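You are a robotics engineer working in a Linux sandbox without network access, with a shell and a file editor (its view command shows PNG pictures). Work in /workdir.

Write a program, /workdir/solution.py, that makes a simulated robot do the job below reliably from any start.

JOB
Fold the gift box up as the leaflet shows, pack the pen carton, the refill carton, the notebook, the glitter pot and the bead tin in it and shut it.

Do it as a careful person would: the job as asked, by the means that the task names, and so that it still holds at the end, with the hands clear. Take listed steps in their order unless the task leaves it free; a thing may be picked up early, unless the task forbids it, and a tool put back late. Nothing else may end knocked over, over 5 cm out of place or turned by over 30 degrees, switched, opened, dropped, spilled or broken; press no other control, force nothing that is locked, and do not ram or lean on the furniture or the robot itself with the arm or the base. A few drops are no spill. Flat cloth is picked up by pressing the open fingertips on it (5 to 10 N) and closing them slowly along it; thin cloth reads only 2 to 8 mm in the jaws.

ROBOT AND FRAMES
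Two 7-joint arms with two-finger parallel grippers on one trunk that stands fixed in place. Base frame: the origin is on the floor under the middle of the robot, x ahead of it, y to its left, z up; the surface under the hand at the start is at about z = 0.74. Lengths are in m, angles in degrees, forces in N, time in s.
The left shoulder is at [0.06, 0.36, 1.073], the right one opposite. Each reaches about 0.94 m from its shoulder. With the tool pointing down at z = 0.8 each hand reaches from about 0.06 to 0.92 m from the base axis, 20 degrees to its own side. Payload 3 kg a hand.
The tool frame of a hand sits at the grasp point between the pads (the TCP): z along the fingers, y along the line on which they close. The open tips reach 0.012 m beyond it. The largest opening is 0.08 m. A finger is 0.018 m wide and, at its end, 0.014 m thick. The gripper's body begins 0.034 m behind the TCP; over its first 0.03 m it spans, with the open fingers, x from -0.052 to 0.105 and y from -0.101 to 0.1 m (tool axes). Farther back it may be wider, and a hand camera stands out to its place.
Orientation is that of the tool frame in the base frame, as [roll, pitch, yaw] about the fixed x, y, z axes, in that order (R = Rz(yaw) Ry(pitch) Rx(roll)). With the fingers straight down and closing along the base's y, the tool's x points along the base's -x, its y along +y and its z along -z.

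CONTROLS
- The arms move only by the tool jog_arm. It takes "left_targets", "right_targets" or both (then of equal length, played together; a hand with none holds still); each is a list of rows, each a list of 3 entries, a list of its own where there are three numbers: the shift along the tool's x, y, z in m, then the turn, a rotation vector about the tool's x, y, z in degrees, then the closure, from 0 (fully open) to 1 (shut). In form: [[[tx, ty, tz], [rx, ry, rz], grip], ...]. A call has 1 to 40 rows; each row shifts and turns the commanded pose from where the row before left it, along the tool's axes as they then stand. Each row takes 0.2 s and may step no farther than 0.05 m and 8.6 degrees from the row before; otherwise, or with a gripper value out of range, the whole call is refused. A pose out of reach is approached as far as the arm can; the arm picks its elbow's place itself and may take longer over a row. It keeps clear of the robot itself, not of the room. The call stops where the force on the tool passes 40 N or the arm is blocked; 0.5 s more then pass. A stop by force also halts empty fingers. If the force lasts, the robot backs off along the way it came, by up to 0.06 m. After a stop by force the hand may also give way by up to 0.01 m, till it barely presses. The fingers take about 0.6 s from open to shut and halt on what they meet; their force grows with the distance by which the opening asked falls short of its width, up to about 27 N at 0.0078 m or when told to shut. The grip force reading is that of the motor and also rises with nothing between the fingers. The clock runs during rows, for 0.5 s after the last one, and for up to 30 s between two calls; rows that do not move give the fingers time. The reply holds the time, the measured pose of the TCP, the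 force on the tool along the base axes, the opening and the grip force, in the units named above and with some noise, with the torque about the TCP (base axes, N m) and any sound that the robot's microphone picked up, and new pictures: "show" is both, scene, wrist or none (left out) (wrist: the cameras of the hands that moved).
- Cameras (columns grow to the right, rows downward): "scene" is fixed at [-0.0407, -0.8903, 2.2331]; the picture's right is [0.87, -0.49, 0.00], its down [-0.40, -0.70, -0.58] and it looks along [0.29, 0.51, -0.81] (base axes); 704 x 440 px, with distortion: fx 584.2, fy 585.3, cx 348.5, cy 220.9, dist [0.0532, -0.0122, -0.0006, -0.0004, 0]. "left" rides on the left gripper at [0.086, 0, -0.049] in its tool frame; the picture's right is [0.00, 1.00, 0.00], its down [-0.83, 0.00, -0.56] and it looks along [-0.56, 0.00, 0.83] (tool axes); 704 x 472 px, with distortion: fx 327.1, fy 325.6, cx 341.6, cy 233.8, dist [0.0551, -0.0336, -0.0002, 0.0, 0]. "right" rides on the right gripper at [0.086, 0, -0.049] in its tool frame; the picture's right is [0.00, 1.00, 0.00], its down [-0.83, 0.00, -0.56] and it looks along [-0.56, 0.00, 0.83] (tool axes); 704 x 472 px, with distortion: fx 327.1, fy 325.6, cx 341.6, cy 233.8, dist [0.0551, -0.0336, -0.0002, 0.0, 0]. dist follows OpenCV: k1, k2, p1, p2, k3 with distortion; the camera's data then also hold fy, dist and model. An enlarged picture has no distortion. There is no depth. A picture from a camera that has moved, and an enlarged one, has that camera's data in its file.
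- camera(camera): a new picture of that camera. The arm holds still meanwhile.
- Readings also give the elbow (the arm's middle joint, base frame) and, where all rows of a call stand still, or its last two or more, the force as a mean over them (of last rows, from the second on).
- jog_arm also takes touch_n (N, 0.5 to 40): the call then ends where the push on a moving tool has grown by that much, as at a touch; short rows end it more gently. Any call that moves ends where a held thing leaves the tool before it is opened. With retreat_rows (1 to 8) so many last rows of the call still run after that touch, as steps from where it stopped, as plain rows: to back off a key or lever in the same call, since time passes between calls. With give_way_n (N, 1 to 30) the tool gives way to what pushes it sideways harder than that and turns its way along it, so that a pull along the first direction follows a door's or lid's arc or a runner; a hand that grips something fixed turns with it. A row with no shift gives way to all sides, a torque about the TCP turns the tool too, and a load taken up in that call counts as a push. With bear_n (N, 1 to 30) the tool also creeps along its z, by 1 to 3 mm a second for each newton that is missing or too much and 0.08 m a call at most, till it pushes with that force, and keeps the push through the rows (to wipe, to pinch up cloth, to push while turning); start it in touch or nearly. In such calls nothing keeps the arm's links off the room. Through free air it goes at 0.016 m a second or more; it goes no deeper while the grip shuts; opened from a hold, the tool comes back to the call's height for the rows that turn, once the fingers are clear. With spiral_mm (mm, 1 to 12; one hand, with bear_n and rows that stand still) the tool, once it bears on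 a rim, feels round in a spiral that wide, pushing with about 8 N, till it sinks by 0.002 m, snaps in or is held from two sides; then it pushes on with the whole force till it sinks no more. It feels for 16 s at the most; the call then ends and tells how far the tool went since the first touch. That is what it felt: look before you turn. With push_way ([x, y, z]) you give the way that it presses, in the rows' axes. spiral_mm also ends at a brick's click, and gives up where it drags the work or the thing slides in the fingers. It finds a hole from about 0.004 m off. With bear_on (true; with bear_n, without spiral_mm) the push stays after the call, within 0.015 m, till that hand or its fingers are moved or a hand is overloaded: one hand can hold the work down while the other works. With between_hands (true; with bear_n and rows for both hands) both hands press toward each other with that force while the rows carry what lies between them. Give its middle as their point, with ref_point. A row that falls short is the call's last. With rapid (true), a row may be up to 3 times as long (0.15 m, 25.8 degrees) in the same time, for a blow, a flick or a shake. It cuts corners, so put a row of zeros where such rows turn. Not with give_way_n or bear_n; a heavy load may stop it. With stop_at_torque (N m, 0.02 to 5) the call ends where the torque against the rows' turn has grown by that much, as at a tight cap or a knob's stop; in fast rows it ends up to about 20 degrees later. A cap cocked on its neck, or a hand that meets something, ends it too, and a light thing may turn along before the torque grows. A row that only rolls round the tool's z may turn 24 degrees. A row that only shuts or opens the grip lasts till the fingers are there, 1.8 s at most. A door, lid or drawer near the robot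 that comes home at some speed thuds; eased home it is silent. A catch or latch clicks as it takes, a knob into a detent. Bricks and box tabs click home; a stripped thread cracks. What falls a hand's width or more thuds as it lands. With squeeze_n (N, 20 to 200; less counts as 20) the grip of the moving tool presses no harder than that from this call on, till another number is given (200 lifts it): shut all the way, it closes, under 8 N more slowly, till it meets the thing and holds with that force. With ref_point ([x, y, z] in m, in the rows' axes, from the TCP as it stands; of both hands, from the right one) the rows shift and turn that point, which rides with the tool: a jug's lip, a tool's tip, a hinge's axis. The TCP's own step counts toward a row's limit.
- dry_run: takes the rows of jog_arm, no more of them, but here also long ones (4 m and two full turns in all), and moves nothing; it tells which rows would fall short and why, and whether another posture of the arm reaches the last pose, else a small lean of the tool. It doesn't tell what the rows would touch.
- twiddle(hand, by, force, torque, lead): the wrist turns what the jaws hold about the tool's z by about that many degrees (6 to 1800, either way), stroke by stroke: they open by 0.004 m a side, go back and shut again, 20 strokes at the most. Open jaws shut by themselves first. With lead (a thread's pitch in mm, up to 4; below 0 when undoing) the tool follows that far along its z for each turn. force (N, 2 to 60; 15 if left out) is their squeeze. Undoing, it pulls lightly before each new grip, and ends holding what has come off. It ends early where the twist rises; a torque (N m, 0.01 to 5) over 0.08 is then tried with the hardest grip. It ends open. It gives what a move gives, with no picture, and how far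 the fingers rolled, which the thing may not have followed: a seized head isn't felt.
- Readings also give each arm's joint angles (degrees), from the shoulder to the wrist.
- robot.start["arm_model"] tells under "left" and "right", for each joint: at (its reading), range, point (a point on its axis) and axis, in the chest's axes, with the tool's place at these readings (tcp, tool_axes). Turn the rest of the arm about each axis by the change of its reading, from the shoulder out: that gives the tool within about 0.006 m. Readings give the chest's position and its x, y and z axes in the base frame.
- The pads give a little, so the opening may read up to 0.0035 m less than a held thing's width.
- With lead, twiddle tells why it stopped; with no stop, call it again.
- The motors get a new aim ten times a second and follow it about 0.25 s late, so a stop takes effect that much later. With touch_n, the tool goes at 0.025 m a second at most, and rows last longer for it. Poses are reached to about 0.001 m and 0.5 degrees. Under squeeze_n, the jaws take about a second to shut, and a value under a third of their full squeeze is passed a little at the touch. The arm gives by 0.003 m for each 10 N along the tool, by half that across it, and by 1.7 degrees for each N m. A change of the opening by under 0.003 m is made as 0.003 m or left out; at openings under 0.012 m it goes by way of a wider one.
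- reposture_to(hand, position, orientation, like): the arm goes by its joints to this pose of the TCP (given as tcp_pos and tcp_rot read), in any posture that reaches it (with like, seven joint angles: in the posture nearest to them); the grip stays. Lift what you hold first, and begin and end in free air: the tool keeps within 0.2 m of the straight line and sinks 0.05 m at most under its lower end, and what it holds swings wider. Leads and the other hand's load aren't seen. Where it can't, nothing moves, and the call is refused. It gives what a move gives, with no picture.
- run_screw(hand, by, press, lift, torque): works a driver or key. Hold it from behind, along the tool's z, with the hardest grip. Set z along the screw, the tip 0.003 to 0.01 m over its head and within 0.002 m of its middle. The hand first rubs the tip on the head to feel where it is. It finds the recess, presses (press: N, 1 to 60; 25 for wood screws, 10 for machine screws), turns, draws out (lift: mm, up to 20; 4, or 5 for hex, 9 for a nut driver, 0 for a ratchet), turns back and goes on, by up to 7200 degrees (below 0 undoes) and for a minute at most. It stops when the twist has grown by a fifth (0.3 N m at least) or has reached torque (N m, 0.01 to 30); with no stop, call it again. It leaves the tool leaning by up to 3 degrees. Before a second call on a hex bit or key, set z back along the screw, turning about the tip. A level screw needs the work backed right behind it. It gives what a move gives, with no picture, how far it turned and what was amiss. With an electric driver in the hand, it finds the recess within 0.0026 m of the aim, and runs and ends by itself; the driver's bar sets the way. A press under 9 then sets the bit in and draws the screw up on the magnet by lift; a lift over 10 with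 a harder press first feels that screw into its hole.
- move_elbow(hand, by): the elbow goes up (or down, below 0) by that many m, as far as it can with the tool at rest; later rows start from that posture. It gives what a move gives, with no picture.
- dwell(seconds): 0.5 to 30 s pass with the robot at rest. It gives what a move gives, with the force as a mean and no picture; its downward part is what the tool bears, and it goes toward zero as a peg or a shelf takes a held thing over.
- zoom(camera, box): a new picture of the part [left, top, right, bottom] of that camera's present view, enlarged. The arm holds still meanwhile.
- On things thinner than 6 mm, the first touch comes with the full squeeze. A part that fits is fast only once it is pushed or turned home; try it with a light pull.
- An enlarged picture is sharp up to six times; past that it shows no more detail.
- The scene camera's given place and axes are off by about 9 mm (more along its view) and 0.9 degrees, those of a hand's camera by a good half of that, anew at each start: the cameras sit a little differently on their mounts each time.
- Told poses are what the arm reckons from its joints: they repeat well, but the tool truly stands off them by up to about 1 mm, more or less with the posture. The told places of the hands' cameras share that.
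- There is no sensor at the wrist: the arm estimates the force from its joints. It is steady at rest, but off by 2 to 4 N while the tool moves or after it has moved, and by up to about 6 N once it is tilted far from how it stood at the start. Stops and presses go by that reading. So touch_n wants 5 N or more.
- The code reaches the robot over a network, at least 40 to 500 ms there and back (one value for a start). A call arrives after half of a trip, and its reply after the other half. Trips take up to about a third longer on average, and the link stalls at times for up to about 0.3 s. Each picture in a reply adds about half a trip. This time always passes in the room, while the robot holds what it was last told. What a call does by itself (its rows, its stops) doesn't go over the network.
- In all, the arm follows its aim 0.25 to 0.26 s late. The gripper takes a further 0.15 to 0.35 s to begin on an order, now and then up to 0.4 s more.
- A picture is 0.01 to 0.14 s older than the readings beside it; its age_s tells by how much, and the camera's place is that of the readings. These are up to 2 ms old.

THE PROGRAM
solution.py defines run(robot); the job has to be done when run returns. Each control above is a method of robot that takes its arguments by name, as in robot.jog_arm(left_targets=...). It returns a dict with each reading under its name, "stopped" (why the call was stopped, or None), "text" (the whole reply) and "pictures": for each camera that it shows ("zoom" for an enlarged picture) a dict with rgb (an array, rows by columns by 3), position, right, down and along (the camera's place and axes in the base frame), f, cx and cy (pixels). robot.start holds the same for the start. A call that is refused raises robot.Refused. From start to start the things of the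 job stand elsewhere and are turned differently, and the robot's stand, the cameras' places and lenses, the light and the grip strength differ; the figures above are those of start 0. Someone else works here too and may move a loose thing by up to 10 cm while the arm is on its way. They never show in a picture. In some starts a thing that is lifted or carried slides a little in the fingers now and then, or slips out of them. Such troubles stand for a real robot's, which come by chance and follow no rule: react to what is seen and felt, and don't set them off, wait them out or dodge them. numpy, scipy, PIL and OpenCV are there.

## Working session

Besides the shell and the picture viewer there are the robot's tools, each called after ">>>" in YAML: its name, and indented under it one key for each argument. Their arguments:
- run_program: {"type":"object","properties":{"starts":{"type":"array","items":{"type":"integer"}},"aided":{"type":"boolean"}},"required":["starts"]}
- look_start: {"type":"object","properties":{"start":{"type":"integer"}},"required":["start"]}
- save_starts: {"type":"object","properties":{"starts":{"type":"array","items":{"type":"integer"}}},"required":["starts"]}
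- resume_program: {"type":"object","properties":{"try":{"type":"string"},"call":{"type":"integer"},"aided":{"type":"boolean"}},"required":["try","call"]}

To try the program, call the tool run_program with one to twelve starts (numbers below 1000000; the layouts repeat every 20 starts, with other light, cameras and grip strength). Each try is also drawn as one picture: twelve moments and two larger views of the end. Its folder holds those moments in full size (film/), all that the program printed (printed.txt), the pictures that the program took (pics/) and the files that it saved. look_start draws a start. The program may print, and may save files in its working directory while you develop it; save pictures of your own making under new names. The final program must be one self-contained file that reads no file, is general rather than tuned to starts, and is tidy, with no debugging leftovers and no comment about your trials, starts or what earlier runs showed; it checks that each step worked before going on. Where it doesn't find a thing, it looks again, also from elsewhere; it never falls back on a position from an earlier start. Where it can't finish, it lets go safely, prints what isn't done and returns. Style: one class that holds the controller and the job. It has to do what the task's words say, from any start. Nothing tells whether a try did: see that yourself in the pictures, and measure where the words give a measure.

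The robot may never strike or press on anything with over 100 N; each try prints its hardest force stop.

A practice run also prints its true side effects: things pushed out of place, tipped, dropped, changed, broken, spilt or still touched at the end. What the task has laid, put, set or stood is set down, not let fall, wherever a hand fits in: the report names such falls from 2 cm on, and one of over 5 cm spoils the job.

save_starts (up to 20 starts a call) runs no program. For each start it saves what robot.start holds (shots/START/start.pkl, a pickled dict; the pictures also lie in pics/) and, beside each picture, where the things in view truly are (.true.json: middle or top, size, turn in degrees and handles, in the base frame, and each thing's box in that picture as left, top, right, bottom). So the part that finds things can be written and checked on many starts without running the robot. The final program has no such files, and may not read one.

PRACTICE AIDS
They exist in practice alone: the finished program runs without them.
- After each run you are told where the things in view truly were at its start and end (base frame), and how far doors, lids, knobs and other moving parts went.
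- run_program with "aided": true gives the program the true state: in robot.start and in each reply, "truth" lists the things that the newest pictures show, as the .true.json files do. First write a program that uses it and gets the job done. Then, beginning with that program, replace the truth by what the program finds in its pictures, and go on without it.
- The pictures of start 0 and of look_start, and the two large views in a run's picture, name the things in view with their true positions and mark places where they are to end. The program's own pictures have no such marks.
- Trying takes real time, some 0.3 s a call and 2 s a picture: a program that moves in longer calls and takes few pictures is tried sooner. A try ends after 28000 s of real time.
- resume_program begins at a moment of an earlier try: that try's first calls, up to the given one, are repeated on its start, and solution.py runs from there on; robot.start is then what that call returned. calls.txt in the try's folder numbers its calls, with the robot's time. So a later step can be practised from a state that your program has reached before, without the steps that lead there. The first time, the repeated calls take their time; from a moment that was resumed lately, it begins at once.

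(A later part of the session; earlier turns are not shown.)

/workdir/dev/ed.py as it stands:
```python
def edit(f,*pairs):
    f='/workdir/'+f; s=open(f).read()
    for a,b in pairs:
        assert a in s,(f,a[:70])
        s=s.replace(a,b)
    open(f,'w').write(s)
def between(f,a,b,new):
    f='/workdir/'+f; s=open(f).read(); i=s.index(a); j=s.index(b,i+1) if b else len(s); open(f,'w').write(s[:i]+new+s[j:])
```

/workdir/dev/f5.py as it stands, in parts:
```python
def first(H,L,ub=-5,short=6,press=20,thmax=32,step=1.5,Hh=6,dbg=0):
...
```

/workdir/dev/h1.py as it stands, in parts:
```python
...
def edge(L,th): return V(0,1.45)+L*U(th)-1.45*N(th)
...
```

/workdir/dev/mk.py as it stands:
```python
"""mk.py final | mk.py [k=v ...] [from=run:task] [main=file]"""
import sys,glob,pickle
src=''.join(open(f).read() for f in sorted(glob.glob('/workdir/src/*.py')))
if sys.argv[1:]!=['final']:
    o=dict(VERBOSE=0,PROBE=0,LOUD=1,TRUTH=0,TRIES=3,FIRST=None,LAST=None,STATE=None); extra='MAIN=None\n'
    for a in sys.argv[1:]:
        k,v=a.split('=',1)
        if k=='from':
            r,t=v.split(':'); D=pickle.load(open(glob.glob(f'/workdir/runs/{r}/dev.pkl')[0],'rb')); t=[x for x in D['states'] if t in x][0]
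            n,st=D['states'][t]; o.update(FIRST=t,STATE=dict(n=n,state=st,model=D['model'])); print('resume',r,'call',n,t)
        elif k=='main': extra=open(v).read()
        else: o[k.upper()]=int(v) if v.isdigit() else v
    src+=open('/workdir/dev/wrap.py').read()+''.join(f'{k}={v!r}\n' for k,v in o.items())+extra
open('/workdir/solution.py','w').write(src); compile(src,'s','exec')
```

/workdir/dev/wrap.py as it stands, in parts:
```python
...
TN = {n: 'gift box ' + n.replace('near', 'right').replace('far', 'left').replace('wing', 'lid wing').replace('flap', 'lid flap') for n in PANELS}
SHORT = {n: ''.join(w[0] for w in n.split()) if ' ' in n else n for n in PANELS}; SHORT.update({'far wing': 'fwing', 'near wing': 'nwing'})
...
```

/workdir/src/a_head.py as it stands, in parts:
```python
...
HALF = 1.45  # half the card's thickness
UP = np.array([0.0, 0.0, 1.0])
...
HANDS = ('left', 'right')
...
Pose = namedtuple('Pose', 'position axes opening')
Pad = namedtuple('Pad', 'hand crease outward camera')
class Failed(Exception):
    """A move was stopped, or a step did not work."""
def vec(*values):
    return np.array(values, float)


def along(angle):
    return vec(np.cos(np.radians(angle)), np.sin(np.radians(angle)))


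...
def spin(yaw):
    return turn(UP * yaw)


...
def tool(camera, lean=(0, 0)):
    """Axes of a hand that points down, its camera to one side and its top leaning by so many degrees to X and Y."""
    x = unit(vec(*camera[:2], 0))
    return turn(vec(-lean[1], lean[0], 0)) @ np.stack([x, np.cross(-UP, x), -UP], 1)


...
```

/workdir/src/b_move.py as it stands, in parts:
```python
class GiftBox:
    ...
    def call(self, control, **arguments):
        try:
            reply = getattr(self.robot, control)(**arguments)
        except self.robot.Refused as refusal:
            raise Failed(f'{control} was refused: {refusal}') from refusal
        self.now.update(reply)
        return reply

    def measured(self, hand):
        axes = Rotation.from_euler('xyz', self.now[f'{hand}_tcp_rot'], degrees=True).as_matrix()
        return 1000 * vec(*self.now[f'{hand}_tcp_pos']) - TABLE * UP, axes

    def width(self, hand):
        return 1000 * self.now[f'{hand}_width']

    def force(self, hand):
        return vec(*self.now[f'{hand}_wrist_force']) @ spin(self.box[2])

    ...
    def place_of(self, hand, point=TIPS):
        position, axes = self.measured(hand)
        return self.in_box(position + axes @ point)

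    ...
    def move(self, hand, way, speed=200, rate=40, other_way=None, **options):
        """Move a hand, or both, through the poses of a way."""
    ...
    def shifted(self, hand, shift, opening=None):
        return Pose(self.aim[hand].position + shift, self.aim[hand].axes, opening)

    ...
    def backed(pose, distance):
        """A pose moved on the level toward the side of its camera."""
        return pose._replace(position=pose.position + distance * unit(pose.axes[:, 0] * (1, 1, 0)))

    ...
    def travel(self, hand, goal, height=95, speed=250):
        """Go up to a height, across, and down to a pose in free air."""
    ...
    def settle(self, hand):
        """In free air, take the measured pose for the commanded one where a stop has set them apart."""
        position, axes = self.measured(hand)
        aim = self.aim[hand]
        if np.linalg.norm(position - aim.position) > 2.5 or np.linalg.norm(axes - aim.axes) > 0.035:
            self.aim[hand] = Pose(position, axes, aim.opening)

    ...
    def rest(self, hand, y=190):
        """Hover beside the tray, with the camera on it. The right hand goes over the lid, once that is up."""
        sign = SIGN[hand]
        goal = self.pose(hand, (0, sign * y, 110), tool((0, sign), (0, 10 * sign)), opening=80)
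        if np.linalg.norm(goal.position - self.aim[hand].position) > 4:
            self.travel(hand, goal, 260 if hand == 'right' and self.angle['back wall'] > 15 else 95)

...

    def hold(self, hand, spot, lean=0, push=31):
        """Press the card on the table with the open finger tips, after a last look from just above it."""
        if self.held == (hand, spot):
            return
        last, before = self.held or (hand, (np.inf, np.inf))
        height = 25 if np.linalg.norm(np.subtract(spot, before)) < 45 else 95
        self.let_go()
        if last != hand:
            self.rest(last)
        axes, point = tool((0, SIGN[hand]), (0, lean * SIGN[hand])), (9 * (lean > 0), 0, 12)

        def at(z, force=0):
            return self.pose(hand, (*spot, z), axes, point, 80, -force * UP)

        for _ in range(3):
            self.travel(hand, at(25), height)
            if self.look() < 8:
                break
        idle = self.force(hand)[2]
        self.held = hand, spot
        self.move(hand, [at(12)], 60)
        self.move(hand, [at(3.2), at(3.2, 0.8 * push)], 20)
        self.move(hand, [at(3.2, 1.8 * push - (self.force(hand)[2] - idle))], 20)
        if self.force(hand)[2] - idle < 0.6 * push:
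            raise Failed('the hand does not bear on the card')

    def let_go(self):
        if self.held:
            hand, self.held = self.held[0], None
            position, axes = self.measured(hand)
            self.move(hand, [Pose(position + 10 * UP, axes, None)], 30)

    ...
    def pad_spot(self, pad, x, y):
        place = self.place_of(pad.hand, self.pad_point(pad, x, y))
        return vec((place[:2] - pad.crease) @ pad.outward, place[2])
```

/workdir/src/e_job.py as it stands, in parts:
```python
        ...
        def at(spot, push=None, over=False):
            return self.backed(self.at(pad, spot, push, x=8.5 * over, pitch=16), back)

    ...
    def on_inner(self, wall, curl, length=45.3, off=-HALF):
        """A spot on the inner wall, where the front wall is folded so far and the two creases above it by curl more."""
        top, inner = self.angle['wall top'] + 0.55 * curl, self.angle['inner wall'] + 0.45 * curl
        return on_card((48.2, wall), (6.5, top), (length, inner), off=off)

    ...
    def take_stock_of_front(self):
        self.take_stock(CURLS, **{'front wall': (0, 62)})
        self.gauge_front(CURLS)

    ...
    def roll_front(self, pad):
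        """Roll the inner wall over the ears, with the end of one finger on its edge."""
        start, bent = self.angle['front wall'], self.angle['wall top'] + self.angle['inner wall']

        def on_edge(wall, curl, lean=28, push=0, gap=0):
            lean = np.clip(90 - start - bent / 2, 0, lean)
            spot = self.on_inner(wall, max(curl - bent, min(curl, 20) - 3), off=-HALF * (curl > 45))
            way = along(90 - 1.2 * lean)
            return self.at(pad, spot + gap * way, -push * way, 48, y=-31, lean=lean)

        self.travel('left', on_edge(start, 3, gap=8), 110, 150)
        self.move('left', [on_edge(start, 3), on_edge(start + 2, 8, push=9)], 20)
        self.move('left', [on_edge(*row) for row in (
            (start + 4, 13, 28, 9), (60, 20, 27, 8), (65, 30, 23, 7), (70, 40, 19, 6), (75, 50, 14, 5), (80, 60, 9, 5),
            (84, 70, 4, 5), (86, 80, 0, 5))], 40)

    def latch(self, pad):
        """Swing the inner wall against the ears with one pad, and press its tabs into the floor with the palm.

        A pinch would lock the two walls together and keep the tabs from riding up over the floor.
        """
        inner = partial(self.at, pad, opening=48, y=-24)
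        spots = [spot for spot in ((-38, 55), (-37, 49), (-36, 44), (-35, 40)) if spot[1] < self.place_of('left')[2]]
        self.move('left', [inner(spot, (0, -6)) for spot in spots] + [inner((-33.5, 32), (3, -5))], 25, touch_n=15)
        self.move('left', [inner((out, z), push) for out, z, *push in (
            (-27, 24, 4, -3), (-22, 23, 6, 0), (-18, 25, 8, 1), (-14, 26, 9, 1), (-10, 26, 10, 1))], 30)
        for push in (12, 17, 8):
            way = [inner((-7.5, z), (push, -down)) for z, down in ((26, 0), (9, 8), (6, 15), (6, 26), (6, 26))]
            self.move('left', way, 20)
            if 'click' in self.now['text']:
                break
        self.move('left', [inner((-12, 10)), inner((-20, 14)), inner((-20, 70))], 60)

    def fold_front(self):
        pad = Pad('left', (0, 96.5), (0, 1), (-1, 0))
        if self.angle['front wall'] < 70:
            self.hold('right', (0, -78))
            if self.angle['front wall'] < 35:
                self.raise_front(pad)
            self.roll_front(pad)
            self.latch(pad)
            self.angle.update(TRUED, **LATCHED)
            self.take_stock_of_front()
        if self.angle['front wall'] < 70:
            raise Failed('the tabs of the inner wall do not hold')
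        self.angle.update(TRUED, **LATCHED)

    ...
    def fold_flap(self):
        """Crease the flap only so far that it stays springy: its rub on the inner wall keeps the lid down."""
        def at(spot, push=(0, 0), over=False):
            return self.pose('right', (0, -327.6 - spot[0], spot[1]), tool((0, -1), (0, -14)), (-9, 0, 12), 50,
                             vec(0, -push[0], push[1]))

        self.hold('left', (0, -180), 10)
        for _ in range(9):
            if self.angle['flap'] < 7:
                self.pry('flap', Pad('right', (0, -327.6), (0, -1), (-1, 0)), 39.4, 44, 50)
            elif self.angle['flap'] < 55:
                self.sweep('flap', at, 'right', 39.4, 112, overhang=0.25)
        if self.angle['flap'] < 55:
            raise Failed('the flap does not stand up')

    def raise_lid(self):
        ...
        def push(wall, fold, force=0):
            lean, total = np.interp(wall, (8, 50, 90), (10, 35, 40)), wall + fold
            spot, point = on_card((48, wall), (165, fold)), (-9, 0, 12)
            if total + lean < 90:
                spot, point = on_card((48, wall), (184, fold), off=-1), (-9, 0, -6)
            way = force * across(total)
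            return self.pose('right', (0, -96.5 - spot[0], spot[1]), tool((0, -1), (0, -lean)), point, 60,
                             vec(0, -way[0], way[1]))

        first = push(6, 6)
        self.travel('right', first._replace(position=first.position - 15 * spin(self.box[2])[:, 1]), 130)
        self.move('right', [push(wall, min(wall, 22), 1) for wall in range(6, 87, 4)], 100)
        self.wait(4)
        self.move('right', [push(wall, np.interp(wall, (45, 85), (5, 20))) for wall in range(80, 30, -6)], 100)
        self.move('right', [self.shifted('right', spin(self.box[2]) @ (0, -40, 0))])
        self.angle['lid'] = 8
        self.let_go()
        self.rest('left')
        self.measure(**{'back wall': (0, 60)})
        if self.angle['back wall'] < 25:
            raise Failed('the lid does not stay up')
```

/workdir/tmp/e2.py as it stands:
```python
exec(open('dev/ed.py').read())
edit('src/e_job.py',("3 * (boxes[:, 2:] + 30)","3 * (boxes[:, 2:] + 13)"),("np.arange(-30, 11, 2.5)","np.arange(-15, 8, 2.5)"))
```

```bash
cd /workdir; cat > tmp/e3.py <<'EOF'
exec(open('dev/ed.py').read())
edit('src/e_job.py',
("""        first = push(6, 6)
        self.travel('right', first._replace(position=first.position - 15 * spin(self.box[2])[:, 1]), 130)
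        self.move('right', [push(wall, min(wall, 22), 1) for wall in range(6, 87, 4)], 100)
""","""        self.travel('right', self.backed(push(5, 4), 35), 130)
        self.move('right', [push(5, 4)] + [push(wall, min(wall, 22), 1) for wall in range(6, 87, 4)], 100)
"""),
("""        inner = partial(self.at, pad, opening=48, y=-24)
""","""        inner = partial(self.at, pad, opening=48, y=-24)
        self.move('right', [self.shifted('right', 3.5 * UP)], 20)
"""),
("""        self.hold('left', (0, -180), 10)
""","""        self.swing_elbow_out()
        self.hold('left', (0, -180), 10)
"""))
edit('src/b_move.py',
("""    def hold(self, hand, spot""","""    def swing_elbow_out(self):
        \"\"\"Close to its shoulder the right arm may turn its elbow inward, into the way of the left arm.\"\"\"
        if self.now['right_elbow'][1] < -0.39:
            return
        self.let_go()
        self.rest('left')
        self.travel('right', Pose(vec(450, -450, 340), tool((0, -1)), 80))
        reply = self.call('reposture_to', hand='right', position=self.now['right_tcp_pos'],
                          orientation=self.now['right_tcp_rot'], like=[-65, 35, 50, 120, -30, 50, -80])
        self.settle('right')
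        if reply['stopped']:
            raise Failed(reply['stopped'])

    def hold(self, hand, spot"""))
EOF
python3 tmp/e3.py; cat > tmp/m_fr.py <<'EOF'
def MAIN(d):
    d.task='x'; self=d
    def rep(t):
        d.call('camera',camera='right'); d.call('camera',camera='left'); d.call('camera',camera='scene')
        print(t,d.pad_spot(pad,0,-31),d.force('left'),d.force('right'),{SHORT[n]:round(d.T[TN[n]]['now']) for n in ('front wall','wall top','inner wall','near front ear','near side') if TN[n] in d.T and d.n-d.fresh[TN[n]]<3})
    pad = Pad('left', (0, 96.5), (0, 1), (-1, 0))
    d.held=None; d.angle.update({'front wall':49,'wall top':43,'inner wall':62}); d.box=vec(429,-255,5)
    d.aim={h:Pose(*d.measured(h),d.width(h)) for h in HANDS}
    d.take_stock_of_front(); print({k:round(v) for k,v in d.angle.items()})
    self.hold('right', (0, -78))
    start, bent = self.angle['front wall'], self.angle['wall top'] + self.angle['inner wall']
    def on_edge(wall, curl, lean=28, push=0, gap=0):
        lean = np.clip(90 - start - bent / 2, 0, lean)
        spot = self.on_inner(wall, max(curl - bent, min(curl, 20) - 3), off=-HALF * (curl > 45))
        way = along(90 - 1.2 * lean)
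        return self.at(pad, spot + gap * way, -push * way, 48, y=-31, lean=lean)
    self.travel('left', on_edge(start, 3, gap=8), 110, 150); rep('above')
    self.move('left', [on_edge(start, 3), on_edge(start + 2, 8, push=9)], 20); rep('on')
    for row in ((start + 4, 13, 28, 9), (60, 20, 27, 8), (65, 30, 23, 7), (70, 40, 19, 6), (75, 50, 14, 5), (80, 60, 9, 5), (84, 70, 4, 5), (86, 80, 0, 5)):
        self.move('left',[on_edge(*row)],40); rep(row)
EOF
python3 dev/mk.py truth=0 loud=0 "from=098_start115:front wall" main=tmp/m_fr.py
```

```text
resume 098_start115 call 145 fold the front wall
```

>>> resume_program:
  try: "098_start115"
  call: 181
  aided: true

```text
start 115: the program ran to its end; ended at 364 s after 55 calls; force stops 1, the hardest at 40 N; side effects: gift box is still touched; gift box inner is still touched; gift box right side is still touched; gift box left side is still touched; picture: runs/101_start115/film.png
truly, at the start (base frame, m): gift box middle [0.41, -0.128, 0.741], turned -168.0 degrees; pen carton middle [0.436, 0.179, 0.768], turned 97.0 degrees; gift box inside top [0.41, -0.13, 0.743], turned -168.0 degrees; refill carton middle [0.494, 0.178, 0.766], turned 99.0 degrees; notebook middle [0.591, 0.154, 0.766], turned 103.0 degrees; glitter pot middle [0.552, 0.243, 0.767], turned 99.0 degrees; bead tin middle [0.627, 0.254, 0.767], turned 99.0 degrees; gift box left side middle [0.523, -0.104, 0.741], turned to 0.0 degrees (shut 90.0, open 0.0); gift box leaflet middle [0.697, -0.218, 0.873], turned -85.0 degrees; gift box left back ear middle [0.548, -0.222, 0.741], turned to 0.0 degrees (shut 90.0, open 0.0); gift box back wall middle [0.435, -0.246, 0.741], turned to -0.0 degrees (shut 90.0, open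 0.0); gift box left front ear middle [0.498, 0.016, 0.741], turned to -0.0 degrees (shut 90.0, open 0.0); gift box front wall middle [0.386, -0.01, 0.741], turned to -0.0 degrees (shut 90.0, open 0.0); gift box right side middle [0.297, -0.151, 0.741], turned to 0.0 degrees (shut 90.0, open 0.0); gift box left lid wing middle [0.562, -0.341, 0.741], turned to 0.0 degrees (shut 90.0, open 0.0); gift box wall top middle [0.38, 0.017, 0.741], turned to -0.0 degrees (shut 90.0, open 0.0)
truly, at the end (base frame, m): gift box middle [0.427, -0.217, 0.741], turned -175.0 degrees; gift box inside top [0.428, -0.219, 0.743], turned -175.0 degrees; notebook middle [0.591, 0.154, 0.766], turned 103.0 degrees; gift box inner wall middle [0.42, -0.135, 0.788], turned to 79.2 degrees (shut 90.0, open 0.0); gift box wall top middle [0.417, -0.11, 0.791], turned to 39.9 degrees (shut 90.0, open 0.0); gift box front wall middle [0.418, -0.115, 0.765], turned to 75.6 degrees (shut 90.0, open 0.0); gift box back wall middle [0.439, -0.337, 0.741], turned to 0.3 degrees (shut 90.0, open 0.0); gift box right front ear middle [0.357, -0.138, 0.764], turned to 106.6 degrees (shut 90.0, open 0.0); gift box right back ear middle [0.372, -0.324, 0.764], turned to 72.0 degrees (shut 90.0, open 0.0); gift box left back ear middle [0.502, -0.312, 0.765], turned to 71.0 degrees (shut 90.0, open 0.0); gift box right side middle [0.337, -0.225, 0.766], turned to 92.1 degrees (shut 90.0, open 0.0); gift box left side middle [0.518, -0.208, 0.766], turned to 91.7 degrees (shut 90.0, open 0.0); gift box lid middle [0.45, -0.452, 0.742], turned to -0.3 degrees (shut 90.0, open 0.0); gift box right lid wing middle [0.344, -0.465, 0.742], turned to 0.0 degrees (shut 90.0, open 0.0); gift box left lid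 wing middle [0.555, -0.445, 0.742], turned to 0.0 degrees (shut 90.0, open 0.0); gift box lid flap middle [0.46, -0.563, 0.742], turned to 0.0 degrees (shut 90.0, open 0.0)
truly, parts that move: gift box left side turns from 90 (shut) to 0 (open) degrees: 0 at the start, 0 to 146.6 on the way, 91.7 at the end; gift box left back ear turns from 90 (shut) to 0 (open) degrees: 0 at the start, -27.9 to 152.4 on the way, 71 at the end; gift box back wall turns from 90 (shut) to 0 (open) degrees: -0 at the start, -0 to 0.6 on the way, 0.3 at the end; gift box left front ear turns from 90 (shut) to 0 (open) degrees: -0 at the start, -27.9 to 151.7 on the way, 83.2 at the end; gift box front wall turns from 90 (shut) to 0 (open) degrees: -0 at the start, -0 to 89.7 on the way, 75.6 at the end; gift box right side turns from 90 (shut) to 0 (open) degrees: 0 at the start, 0 to 145.4 on the way, 92.1 at the end; gift box left lid wing turns from 90 (shut) to 0 (open) degrees: 0 at the start, 0 to 0 on the way, 0 at the end; gift box wall top turns from 90 (shut) to 0 (open) degrees: -0 at the start, -0 to 72.1 on the way, 39.9 at the end
{'floor': 0, 'front wall': 50, 'wall top': 40, 'inner wall': 62, 'back wall': 0, 'lid': 0, 'flap': 0, 'near side': 85, 'near front ear': 76, 'near back ear': 94, 'near wing': 0, 'far side': 85, 'far front ear': 76, 'far back ear': 92, 'far wing': 0}
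above [-9.8 74.9] [-1.   0.4  2. ] [ 3.5 -1.1 34. ] {'fw': 51, 'wt': 43, 'iw': 62, 'nfe': 83, 'ns': 84}
on [-13.  59.] [0.6 0.9 2.8] [ 2.8 -1.8 34.1] {'fw': 51, 'wt': 46, 'iw': 67, 'nfe': 83, 'ns': 84}
(np.float64(55.732662793697116), 13, 28, 9) [-16.9  56.3] [-0.2  1.   6.7] [ 2.9 -1.7 33.7] {'fw': 54, 'wt': 46, 'iw': 69, 'nfe': 88, 'ns': 85}
(60, 20, 27, 8) [-23.   50.9] [-0.8 -0.9  8.6] [ 3.3 -1.4 33.9] {'fw': 61, 'wt': 47, 'iw': 73, 'nfe': 96, 'ns': 89}
(65, 30, 23, 7) [-26.9  49.2] [-1.9 -0.8  9.6] [ 3.7 -1.5 33.3] {'fw': 65, 'wt': 47, 'iw': 73, 'nfe': 101, 'ns': 91}
(70, 40, 19, 6) [-30.7  47.7] [-1.6  2.3 12.7] [ 3.4 -1.4 33.7] {'fw': 70, 'wt': 47, 'iw': 73, 'nfe': 106, 'ns': 92}
(75, 50, 14, 5) [-33.9  47. ] [ 0.2  5.4 12.4] [ 3.2 -2.  33.7] {'fw': 70, 'wt': 47, 'iw': 73, 'nfe': 106, 'ns': 92}
(80, 60, 9, 5) [-38.3  46.3] [-0.4  5.5 15.6] [ 3.5 -1.5 33.6] {'fw': 71, 'wt': 47, 'iw': 73, 'nfe': 106, 'ns': 92}
(84, 70, 4, 5) [-40.3  44.9] [-1.2  8.9 19.6] [ 3.5 -1.8 33.5] {'fw': 74, 'wt': 41, 'iw': 78, 'nfe': 106, 'ns': 92}
(86, 80, 0, 5) [-41.7  44.1] [-1.7  9.2 21.1] [ 3.2 -2.2 33.5] {'fw': 76, 'wt': 40, 'iw': 79, 'nfe': 107, 'ns': 92}
end 131 MB 200 364 rt 96
```

```bash
cd /workdir; cat > tmp/e4.py <<'EOF'
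exec(open('dev/ed.py').read())
edit('src/e_job.py',
("""    def latch(self, pad):""",'''    def drag_front(self, pad):
        """Draw the wall up by a finger near its top: pressed on its edge, a bent inner wall would drag the ears along."""
        def on_face(wall, length, push=1, gap=0):
            return self.at(pad, self.on_inner(wall, push * length / 2.5, length) + (0, gap), push * vec(-4, -7), 48, y=-31)

        start = self.angle['front wall']
        self.travel('left', on_face(start, 6, 0, 12), 110, 150)
        self.move('left', [on_face(start, 6, 0, 3)] + [on_face(wall, 6) for wall in np.arange(start, 88, 6)]
                  + [on_face(88, length) for length in (8, 16, 24, 32, 40, 46)], 30)

    def latch(self, pad):'''),
("""            self.roll_front(pad)
""","""            bent = self.angle['wall top'] + self.angle['inner wall'] > 85
            self.drag_front(pad) if bent else self.roll_front(pad)
"""))
EOF
python3 tmp/e4.py; cat > tmp/m_fr.py <<'EOF'
def MAIN(d):
    d.task='x'; self=d
    def rep(t):
        d.call('camera',camera='right'); d.call('camera',camera='left'); d.call('camera',camera='scene')
        print(t,d.pad_spot(pad,0,-31),d.force('left'),d.force('right'),{SHORT[n]:round(d.T[TN[n]]['now']) for n in ('front wall','wall top','inner wall','near front ear','near side','near back ear') if TN[n] in d.T and d.n-d.fresh[TN[n]]<3})
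    pad = Pad('left', (0, 96.5), (0, 1), (-1, 0))
    d.held=None; d.angle.update({'front wall':49,'wall top':43,'inner wall':62}); d.box=vec(429,-255,5)
    d.aim={h:Pose(*d.measured(h),d.width(h)) for h in HANDS}
    d.take_stock_of_front()
    self.hold('right', (0, -78))
    mv=d.move
    def move(h,way,*a,**k):
        if h=='left' and len(way)>9 and a and a[0]==30:
            for i in range(0,len(way),2): mv(h,way[i:i+2],*a,**k); rep(i)
        else: mv(h,way,*a,**k); rep(d.now['text'][-30:] if 'click' in d.now['text'] else '')
    d.move=move
    d.drag_front(pad); d.latch(pad)
EOF
python3 dev/mk.py truth=0 loud=0 "from=098_start115:front wall" main=tmp/m_fr.py
```

```text
resume 098_start115 call 145 fold the front wall
```

>>> resume_program:
  try: "098_start115"
  call: 181
  aided: true

```text
start 115: the program ran to its end; ended at 368 s after 56 calls; force stops 1, the hardest at 40 N; side effects: gift box is still touched; gift box front is still touched; gift box inner is still touched; gift box back is still touched; picture: runs/102_start115/film.png
truly, at the start (base frame, m): gift box middle [0.41, -0.128, 0.741], turned -168.0 degrees; pen carton middle [0.436, 0.179, 0.768], turned 97.0 degrees; gift box inside top [0.41, -0.13, 0.743], turned -168.0 degrees; refill carton middle [0.494, 0.178, 0.766], turned 99.0 degrees; notebook middle [0.591, 0.154, 0.766], turned 103.0 degrees; glitter pot middle [0.552, 0.243, 0.767], turned 99.0 degrees; bead tin middle [0.627, 0.254, 0.767], turned 99.0 degrees; gift box left side middle [0.523, -0.104, 0.741], turned to 0.0 degrees (shut 90.0, open 0.0); gift box leaflet middle [0.697, -0.218, 0.873], turned -85.0 degrees; gift box left back ear middle [0.548, -0.222, 0.741], turned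 to 0.0 degrees (shut 90.0, open 0.0); gift box back wall middle [0.435, -0.246, 0.741], turned to -0.0 degrees (shut 90.0, open 0.0); gift box left front ear middle [0.498, 0.016, 0.741], turned to -0.0 degrees (shut 90.0, open 0.0); gift box front wall middle [0.386, -0.01, 0.741], turned to -0.0 degrees (shut 90.0, open 0.0); gift box right side middle [0.297, -0.151, 0.741], turned to 0.0 degrees (shut 90.0, open 0.0); gift box left lid wing middle [0.562, -0.341, 0.741], turned to 0.0 degrees (shut 90.0, open 0.0); gift box wall top middle [0.38, 0.017, 0.741], turned to -0.0 degrees (shut 90.0, open 0.0)
truly, at the end (base frame, m): gift box middle [0.426, -0.201, 0.741], turned -175.0 degrees; gift box inside top [0.426, -0.203, 0.743], turned -175.0 degrees; notebook middle [0.591, 0.154, 0.766], turned 103.0 degrees; bead tin middle [0.627, 0.254, 0.767], turned 99.0 degrees; gift box inner wall middle [0.418, -0.115, 0.789], turned to 80.1 degrees (shut 90.0, open 0.0); gift box wall top middle [0.416, -0.091, 0.79], turned to 38.9 degrees (shut 90.0, open 0.0); gift box front wall middle [0.417, -0.097, 0.764], turned to 71.5 degrees (shut 90.0, open 0.0); gift box back wall middle [0.435, -0.322, 0.741], turned to 0.0 degrees (shut 90.0, open 0.0); gift box right front ear middle [0.355, -0.112, 0.767], turned to 87.9 degrees (shut 90.0, open 0.0); gift box right back ear middle [0.367, -0.308, 0.766], turned to 71.2 degrees (shut 90.0, open 0.0); gift box left back ear middle [0.501, -0.297, 0.766], turned to 70.8 degrees (shut 90.0, open 0.0); gift box right side middle [0.334, -0.209, 0.766], turned to 88.0 degrees (shut 90.0, open 0.0); gift box left side middle [0.518, -0.194, 0.766], turned to 88.0 degrees (shut 90.0, open 0.0); gift box lid middle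 [0.445, -0.437, 0.741], turned to -0.0 degrees (shut 90.0, open 0.0); gift box right lid wing middle [0.34, -0.449, 0.742], turned to 0.0 degrees (shut 90.0, open 0.0); gift box left lid wing middle [0.551, -0.431, 0.742], turned to 0.0 degrees (shut 90.0, open 0.0)
truly, parts that move: gift box left side turns from 90 (shut) to 0 (open) degrees: 0 at the start, 0 to 89.5 on the way, 88 at the end; gift box left back ear turns from 90 (shut) to 0 (open) degrees: 0 at the start, 0 to 71 on the way, 70.8 at the end; gift box back wall turns from 90 (shut) to 0 (open) degrees: -0 at the start, -0 to 0.3 on the way, 0 at the end; gift box left front ear turns from 90 (shut) to 0 (open) degrees: -0 at the start, -0 to 83.2 on the way, 83.2 at the end; gift box front wall turns from 90 (shut) to 0 (open) degrees: -0 at the start, -0 to 85.8 on the way, 71.5 at the end; gift box right side turns from 90 (shut) to 0 (open) degrees: 0 at the start, 0 to 89.5 on the way, 88 at the end; gift box left lid wing turns from 90 (shut) to 0 (open) degrees: 0 at the start, 0 to 0 on the way, 0 at the end; gift box wall top turns from 90 (shut) to 0 (open) degrees: -0 at the start, -0 to 54.3 on the way, 38.9 at the end
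 [24.9 61.7] [-0.  -0.2 -0.1] [ 0.   0.2 31.6] {'fw': 51, 'wt': 43, 'iw': 62, 'nfe': 83, 'ns': 84, 'nbe': 72}
0 [24.7 49.8] [1.6 2.9 6.5] [ 0.5 -0.3 31. ] {'fw': 50, 'wt': 48, 'iw': 65, 'nfe': 82, 'ns': 84, 'nbe': 72}
2 [14.3 52.9] [0.4 2.1 5.6] [ 0.8 -0.1 30.8] {'fw': 62, 'wt': 49, 'iw': 64, 'nfe': 96, 'ns': 84, 'nbe': 72}
4 [ 2.8 54.7] [-0.4  2.7  7.1] [ 0.4 -0.1 30.4] {'fw': 74, 'wt': 50, 'iw': 60, 'nfe': 106, 'ns': 86, 'nbe': 72}
6 [-9.1 54.9] [0.1 0.6 9.5] [ 0.5 -0.  30.8] {'fw': 86, 'wt': 51, 'iw': 57, 'nfe': 114, 'ns': 89, 'nbe': 72}
8 [-18.7  50.1] [0.2 1.4 6.8] [ 0.6  0.3 30.6] {'fw': 78, 'wt': 54, 'iw': 64, 'nfe': 88, 'ns': 88, 'nbe': 72}
10 [-33.1  40.8] [-0.5  0.6  3. ] [ 0.6  0.  30.2] {'fw': 80, 'wt': 53, 'iw': 74, 'nfe': 89, 'ns': 89, 'nbe': 72}
12 [-44.2  31.3] [ 0.9 -1.1  1.2] [ 0.3 -0.2 31.2] {'fw': 78, 'wt': 50, 'iw': 75, 'nfe': 89, 'ns': 89, 'nbe': 72}
 [-44.2  31.2] [ 1.1 -0.9  0.8] [ 4.4 -0.9 20.7] {'fw': 78, 'wt': 50, 'iw': 75, 'nfe': 89, 'ns': 89, 'nbe': 72}
 [-41.6  30.3] [  1.9 -10.3   1.5] [ 2.   0.4 20.8] {'fw': 78, 'wt': 45, 'iw': 82, 'nfe': 89, 'ns': 90, 'nbe': 72}
][-30:] if 'click' in d.now['text'] else '')
          ~~^^^^^^^^^^^^^^
  File "solution.py", line 1462, in move
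    try: super().move(hand, way, *a, **k)
         ~~~~~~~~~~~~^^^^^^^^^^^^^^^^^^^^
  File "solution.py", line 291, in move
    raise Failed(reply['stopped'] or f'a pose of the {hand} hand is out of reach')
<run_path>.Failed: stopped in row 6 (right hand): the force on the tool passed its limit at 40 N (the readings are from after the stop); the commanded pose is now the measured one

end 130 MB 201 368 rt 142
```

```bash
cd /workdir; cat > tmp/e5.py <<'EOF'
exec(open('dev/ed.py').read())
between('src/e_job.py',"    def drag_front(self, pad):","        self.move('left', [inner((out, z), push) for",'''    def drag_front(self, pad):
        """Draw the wall up by a finger near its top, where the inner wall is bent too far to be taken by its edge."""
        end = partial(self.at, pad, opening=48, y=-31)
        start = self.angle['front wall']
        self.travel('left', end(self.on_inner(start, 0, 6) + (0, 12)), 110, 150)
        spots = [self.on_inner(wall, 2, 6) for wall in np.arange(start, 88, 6)]
        spots += [self.on_inner(88, 6, 16), (-24, 47), (-29, 41), (-32, 34), (-33, 27)]
        self.move('left', [end(spots[0] + (0, 3))] + [end(spot, (-3, -7)) for spot in spots], 30)

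    def latch(self, pad):
        """Swing the inner wall against the ears with one pad, and press its tabs into the floor with the palm.

        A pinch would lock the two walls together and keep the tabs from riding up over the floor.
        """
        inner = partial(self.at, pad, opening=48, y=-24)
        self.move('right', [self.shifted('right', 2.5 * UP)], 20)
''')
edit('src/e_job.py',("""            (84, 70, 4, 5), (86, 80, 0, 5))], 40)
""","""            (84, 70, 4, 5), (86, 80, 0, 5))], 40)
        inner = partial(self.at, pad, opening=48, y=-24)
        spots = [spot for spot in ((-38, 55), (-37, 49), (-36, 44), (-35, 40)) if spot[1] < self.place_of('left')[2]]
        self.move('left', [inner(spot, (0, -6)) for spot in spots] + [inner((-33.5, 32), (3, -5))], 25, touch_n=15)
"""))
EOF
python3 tmp/e5.py; sed -i "s/len(way)>9 and a/len(way)>6 and a/" tmp/m_fr.py; python3 dev/mk.py truth=0 loud=0 "from=098_start115:front wall" main=tmp/m_fr.py
```

```text
resume 098_start115 call 145 fold the front wall
```

>>> resume_program:
  try: "098_start115"
  call: 181
  aided: true

```text
start 115: the program ran to its end; ended at 382 s after 71 calls; force stops 0; side effects: gift box is still touched; gift box left side is still touched; picture: runs/103_start115/film.png
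truly, at the start (base frame, m): gift box middle [0.41, -0.128, 0.741], turned -168.0 degrees; pen carton middle [0.436, 0.179, 0.768], turned 97.0 degrees; gift box inside top [0.41, -0.13, 0.743], turned -168.0 degrees; refill carton middle [0.494, 0.178, 0.766], turned 99.0 degrees; notebook middle [0.591, 0.154, 0.766], turned 103.0 degrees; glitter pot middle [0.552, 0.243, 0.767], turned 99.0 degrees; bead tin middle [0.627, 0.254, 0.767], turned 99.0 degrees; gift box left side middle [0.523, -0.104, 0.741], turned to 0.0 degrees (shut 90.0, open 0.0); gift box leaflet middle [0.697, -0.218, 0.873], turned -85.0 degrees; gift box left back ear middle [0.548, -0.222, 0.741], turned to 0.0 degrees (shut 90.0, open 0.0); gift box back wall middle [0.435, -0.246, 0.741], turned to -0.0 degrees (shut 90.0, open 0.0); gift box left front ear middle [0.498, 0.016, 0.741], turned to -0.0 degrees (shut 90.0, open 0.0); gift box front wall middle [0.386, -0.01, 0.741], turned to -0.0 degrees (shut 90.0, open 0.0); gift box right side middle [0.297, -0.151, 0.741], turned to 0.0 degrees (shut 90.0, open 0.0); gift box left lid wing middle [0.562, -0.341, 0.741], turned to 0.0 degrees (shut 90.0, open 0.0); gift box wall top middle [0.38, 0.017, 0.741], turned to -0.0 degrees (shut 90.0, open 0.0)
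truly, at the end (base frame, m): gift box middle [0.425, -0.213, 0.741], turned -174.0 degrees; gift box inside top [0.425, -0.215, 0.743], turned -174.0 degrees; refill carton middle [0.494, 0.178, 0.766], turned 99.0 degrees; notebook middle [0.591, 0.154, 0.766], turned 103.0 degrees; bead tin middle [0.627, 0.254, 0.767], turned 99.0 degrees; gift box wall top middle [0.415, -0.12, 0.79], turned to 88.4 degrees (shut 90.0, open 0.0); gift box back wall middle [0.438, -0.333, 0.741], turned to 0.3 degrees (shut 90.0, open 0.0); gift box front wall middle [0.415, -0.117, 0.766], turned to 89.4 degrees (shut 90.0, open 0.0); gift box inner wall middle [0.416, -0.124, 0.766], turned to 90.7 degrees (shut 90.0, open 0.0); gift box right back ear middle [0.37, -0.321, 0.766], turned to 72.1 degrees (shut 90.0, open 0.0); gift box left back ear middle [0.502, -0.308, 0.766], turned to 71.0 degrees (shut 90.0, open 0.0); gift box right front ear middle [0.353, -0.127, 0.766], turned to 89.6 degrees (shut 90.0, open 0.0); gift box right side middle [0.334, -0.223, 0.766], turned to 89.3 degrees (shut 90.0, open 0.0); gift box left side middle [0.516, -0.204, 0.766], turned to 89.2 degrees (shut 90.0, open 0.0); gift box lid middle [0.449, -0.448, 0.742], turned to -0.3 degrees (shut 90.0, open 0.0); gift box right lid wing middle [0.345, -0.462, 0.742], turned to 0.0 degrees (shut 90.0, open 0.0)
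truly, parts that move: gift box left side turns from 90 (shut) to 0 (open) degrees: 0 at the start, 0 to 89.4 on the way, 89.2 at the end; gift box left back ear turns from 90 (shut) to 0 (open) degrees: 0 at the start, 0 to 71 on the way, 71 at the end; gift box back wall turns from 90 (shut) to 0 (open) degrees: -0 at the start, -0 to 0.4 on the way, 0.3 at the end; gift box left front ear turns from 90 (shut) to 0 (open) degrees: -0 at the start, -0 to 83.2 on the way, 83.2 at the end; gift box front wall turns from 90 (shut) to 0 (open) degrees: -0 at the start, -0 to 90.1 on the way, 89.4 at the end; gift box right side turns from 90 (shut) to 0 (open) degrees: 0 at the start, 0 to 89.4 on the way, 89.3 at the end; gift box left lid wing turns from 90 (shut) to 0 (open) degrees: 0 at the start, 0 to 0 on the way, 0 at the end; gift box wall top turns from 90 (shut) to 0 (open) degrees: -0 at the start, -0 to 89.8 on the way, 88.4 at the end
 [24.9 61.7] [0.6 0.5 0.6] [ 2.6 -0.7 33.6] {'fw': 51, 'wt': 43, 'iw': 62, 'nfe': 83, 'ns': 84, 'nbe': 72}
0 [25.2 49.2] [2.9 4.2 6. ] [ 3.1 -0.5 33. ] {'fw': 48, 'wt': 48, 'iw': 66, 'nfe': 82, 'ns': 84, 'nbe': 72}
2 [14.6 52.7] [1.4 3.  5.9] [ 2.6 -1.5 33.7] {'fw': 61, 'wt': 49, 'iw': 64, 'nfe': 96, 'ns': 84, 'nbe': 72}
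4 [ 3.5 54.7] [0.1 3.7 8.5] [ 3.  -0.6 32.6] {'fw': 73, 'wt': 50, 'iw': 60, 'nfe': 106, 'ns': 86, 'nbe': 72}
6 [-8.3 54.7] [0.8 0.2 8.5] [ 2.5 -0.6 32.9] {'fw': 84, 'wt': 56, 'iw': 56, 'nfe': 89, 'ns': 89, 'nbe': 72}
8 [-24.2  45.1] [-0.   1.7  4.5] [ 2.6 -0.5 33.4] {'fw': 80, 'wt': 55, 'iw': 72, 'nfe': 89, 'ns': 89, 'nbe': 72}
10 [-32.1  31.5] [-2.3 -0.8  3.8] [ 2.8 -0.6 32.5] {'fw': 85, 'wt': 55, 'iw': 86, 'nfe': 89, 'ns': 89, 'nbe': 72}
12 [-32.9  24.5] [ 0.3 -0.5  1.6] [ 2.2 -0.8 33.6] {'fw': 86, 'wt': 60, 'iw': 88, 'nfe': 89, 'ns': 89, 'nbe': 72}
 [-33.3  24.1] [-0.6 -0.5  1.2] [ 3.7 -0.3 26.6] {'fw': 86, 'wt': 60, 'iw': 88, 'nfe': 89, 'ns': 89, 'nbe': 72}
 [-14.4  23.5] [ 2.  -8.  -2.8] [ 3.   0.2 26.4] {'fw': 90, 'wt': 66, 'iw': 113, 'nfe': 90, 'ns': 89, 'nbe': 72}
so far: 1, the hardest at 40 N [-13.3   5.4] [  1.1 -10.9  27.3] [ 2.9  2.4 26.7] {'fw': 90, 'wt': 84, 'iw': 96, 'nfe': 90, 'ns': 89, 'nbe': 72}
 [-10.3   4.5] [-4.2 -9.5 28.2] [ 1.3  4.6 23.9] {'fw': 90, 'wt': 90, 'iw': 91, 'nfe': 90, 'ns': 89, 'nbe': 72}
 [-11.2   4.7] [ 0.  -3.  26.3] [-0.1  5.5 25.4] {'fw': 90, 'wt': 90, 'iw': 91, 'nfe': 90, 'ns': 89, 'nbe': 72}
 [-26.2  69.9] [-0.7  0.5  1.2] [-0.9  4.5 25.8] {'fw': 89, 'wt': 88, 'iw': 91, 'nfe': 90, 'ns': 89, 'nbe': 72}
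end 131 MB 216 382 rt 199
```

```bash
cd /workdir; python3 dev/mk.py truth=0 loud=0 verbose=1 "from=098_start101:fold the flap" "last=pack the pen carton"
```

```text
resume 098_start101 call 298 fold the flap
```

>>> resume_program:
  try: "098_start101"
  call: 298
  aided: true

```text
start 101: the program ran to its end; ended at 657 s after 60 calls; force stops 0; side effects: none; picture: runs/104_start101/film.png
truly, at the start (base frame, m): gift box middle [0.478, -0.153, 0.741], turned 180.0 degrees; pen carton middle [0.537, 0.231, 0.768], turned -85.0 degrees; gift box inside top [0.478, -0.154, 0.743], turned 180.0 degrees; refill carton middle [0.479, 0.234, 0.766], turned -83.0 degrees; notebook middle [0.382, 0.261, 0.766], turned -79.0 degrees; glitter pot middle [0.418, 0.171, 0.767], turned -83.0 degrees; bead tin middle [0.343, 0.162, 0.767], turned -83.0 degrees; gift box right front ear middle [0.364, -0.029, 0.741], turned to -0.0 degrees (shut 90.0, open 0.0); gift box front wall middle [0.479, -0.032, 0.741], turned to -0.0 degrees (shut 90.0, open 0.0); gift box wall top middle [0.479, -0.005, 0.741], turned to -0.0 degrees (shut 90.0, open 0.0); order board middle [0.432, 0.219, 0.749], turned -83.0 degrees; gift box inner wall middle [0.48, 0.022, 0.741], turned to 0.0 degrees (shut 90.0, open 0.0); gift box right side middle [0.363, -0.152, 0.741], turned to 0.0 degrees (shut 90.0, open 0.0); gift box left front ear middle [0.595, -0.031, 0.741], turned to -0.0 degrees (shut 90.0, open 0.0); gift box left side middle [0.594, -0.154, 0.741], turned to 0.0 degrees (shut 90.0, open 0.0); gift box right back ear middle [0.362, -0.272, 0.741], turned to 0.0 degrees (shut 90.0, open 0.0)
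truly, at the end (base frame, m): gift box middle [0.424, -0.125, 0.741], turned 178.0 degrees; pen carton middle [0.537, 0.231, 0.768], turned -85.0 degrees; gift box inside top [0.424, -0.127, 0.743], turned 178.0 degrees; refill carton middle [0.479, 0.234, 0.766], turned -83.0 degrees; notebook middle [0.382, 0.261, 0.766], turned -79.0 degrees; glitter pot middle [0.418, 0.171, 0.767], turned -83.0 degrees; bead tin middle [0.343, 0.162, 0.767], turned -83.0 degrees; gift box lid flap middle [0.414, -0.382, 0.917], turned to 67.4 degrees (shut 90.0, open 0.0); gift box wall top middle [0.428, -0.031, 0.79], turned to 88.2 degrees (shut 90.0, open 0.0); gift box lid middle [0.416, -0.325, 0.834], turned to 9.5 degrees (shut 90.0, open 0.0); gift box front wall middle [0.428, -0.028, 0.766], turned to 89.4 degrees (shut 90.0, open 0.0); gift box inner wall middle [0.428, -0.035, 0.766], turned to 91.0 degrees (shut 90.0, open 0.0); gift box right lid wing middle [0.33, -0.311, 0.85], turned to 89.1 degrees (shut 90.0, open 0.0); gift box left lid wing middle [0.504, -0.318, 0.85], turned to 89.8 degrees (shut 90.0, open 0.0); order board middle [0.432, 0.219, 0.749], turned -83.0 degrees; gift box left side middle [0.516, -0.129, 0.766], turned to 89.1 degrees (shut 90.0, open 0.0)
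truly, parts that move: gift box right front ear turns from 90 (shut) to 0 (open) degrees: -0 at the start, -27.7 to 153 on the way, 89.6 at the end; gift box front wall turns from 90 (shut) to 0 (open) degrees: -0 at the start, -0 to 89.7 on the way, 89.4 at the end; gift box wall top turns from 90 (shut) to 0 (open) degrees: -0 at the start, -0 to 89.7 on the way, 88.2 at the end; gift box inner wall turns from 90 (shut) to 0 (open) degrees: 0 at the start, 0 to 107.1 on the way, 91 at the end; gift box right side turns from 90 (shut) to 0 (open) degrees: 0 at the start, 0 to 146.2 on the way, 89.7 at the end; gift box left front ear turns from 90 (shut) to 0 (open) degrees: -0 at the start, -27.9 to 153.1 on the way, 89.6 at the end; gift box left side turns from 90 (shut) to 0 (open) degrees: 0 at the start, 0 to 146.2 on the way, 89.1 at the end; gift box right back ear turns from 90 (shut) to 0 (open) degrees: 0 at the start, -27.7 to 154.8 on the way, 86.4 at the end
fold the flap 298 535 rt 0
  look 305 d2.1 [-2.2 -0.3  0.6] 162 1.00 {'nbe': (96, 86)} 
  look 311 d1.1 [-1.7 -1.4  0.6] 27 1.00 {'nbe': (96, 86)} 
  look 320 d1.0 [-1.  -0.8  0.5] 52 1.00 {'flap': (15, 15), 'nbe': (96, 86)} 
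  look 326 d0.9 [-1.   0.1  0.5] 57 0.81 {'flap': (68, 67), 'nbe': (96, 86)} 
raise the lid 326 591 rt 149
  look 331 d4.3 [3.1 0.2 0. ] 357 0.96 {'nbe': (96, 86)} 
  look 338 d2.2 [ 2.1  0.6 -0.5] 359 0.95 {'nbe': (96, 86)} 
  place lid [ 465.  -126.     1.5] [22.6] -> [ 427.1 -125.4   -2.5] [0.]
  look 341 d2.4 [-0.2  0.4 -0.4] 278 0.94  
  look 358 d1.3 [ 0.1  0.5 -0.3] 281 0.83 {'iw': (97, 91), 'lid': (6, 10), 'flap': (66, 67), 'nfe': (84, 90), 'nwing': (89, 89), 'ffe': (84, 90), 'fwing': (90, 90)} {'bw': 39}
end 103 MB 358 656 rt 341
```

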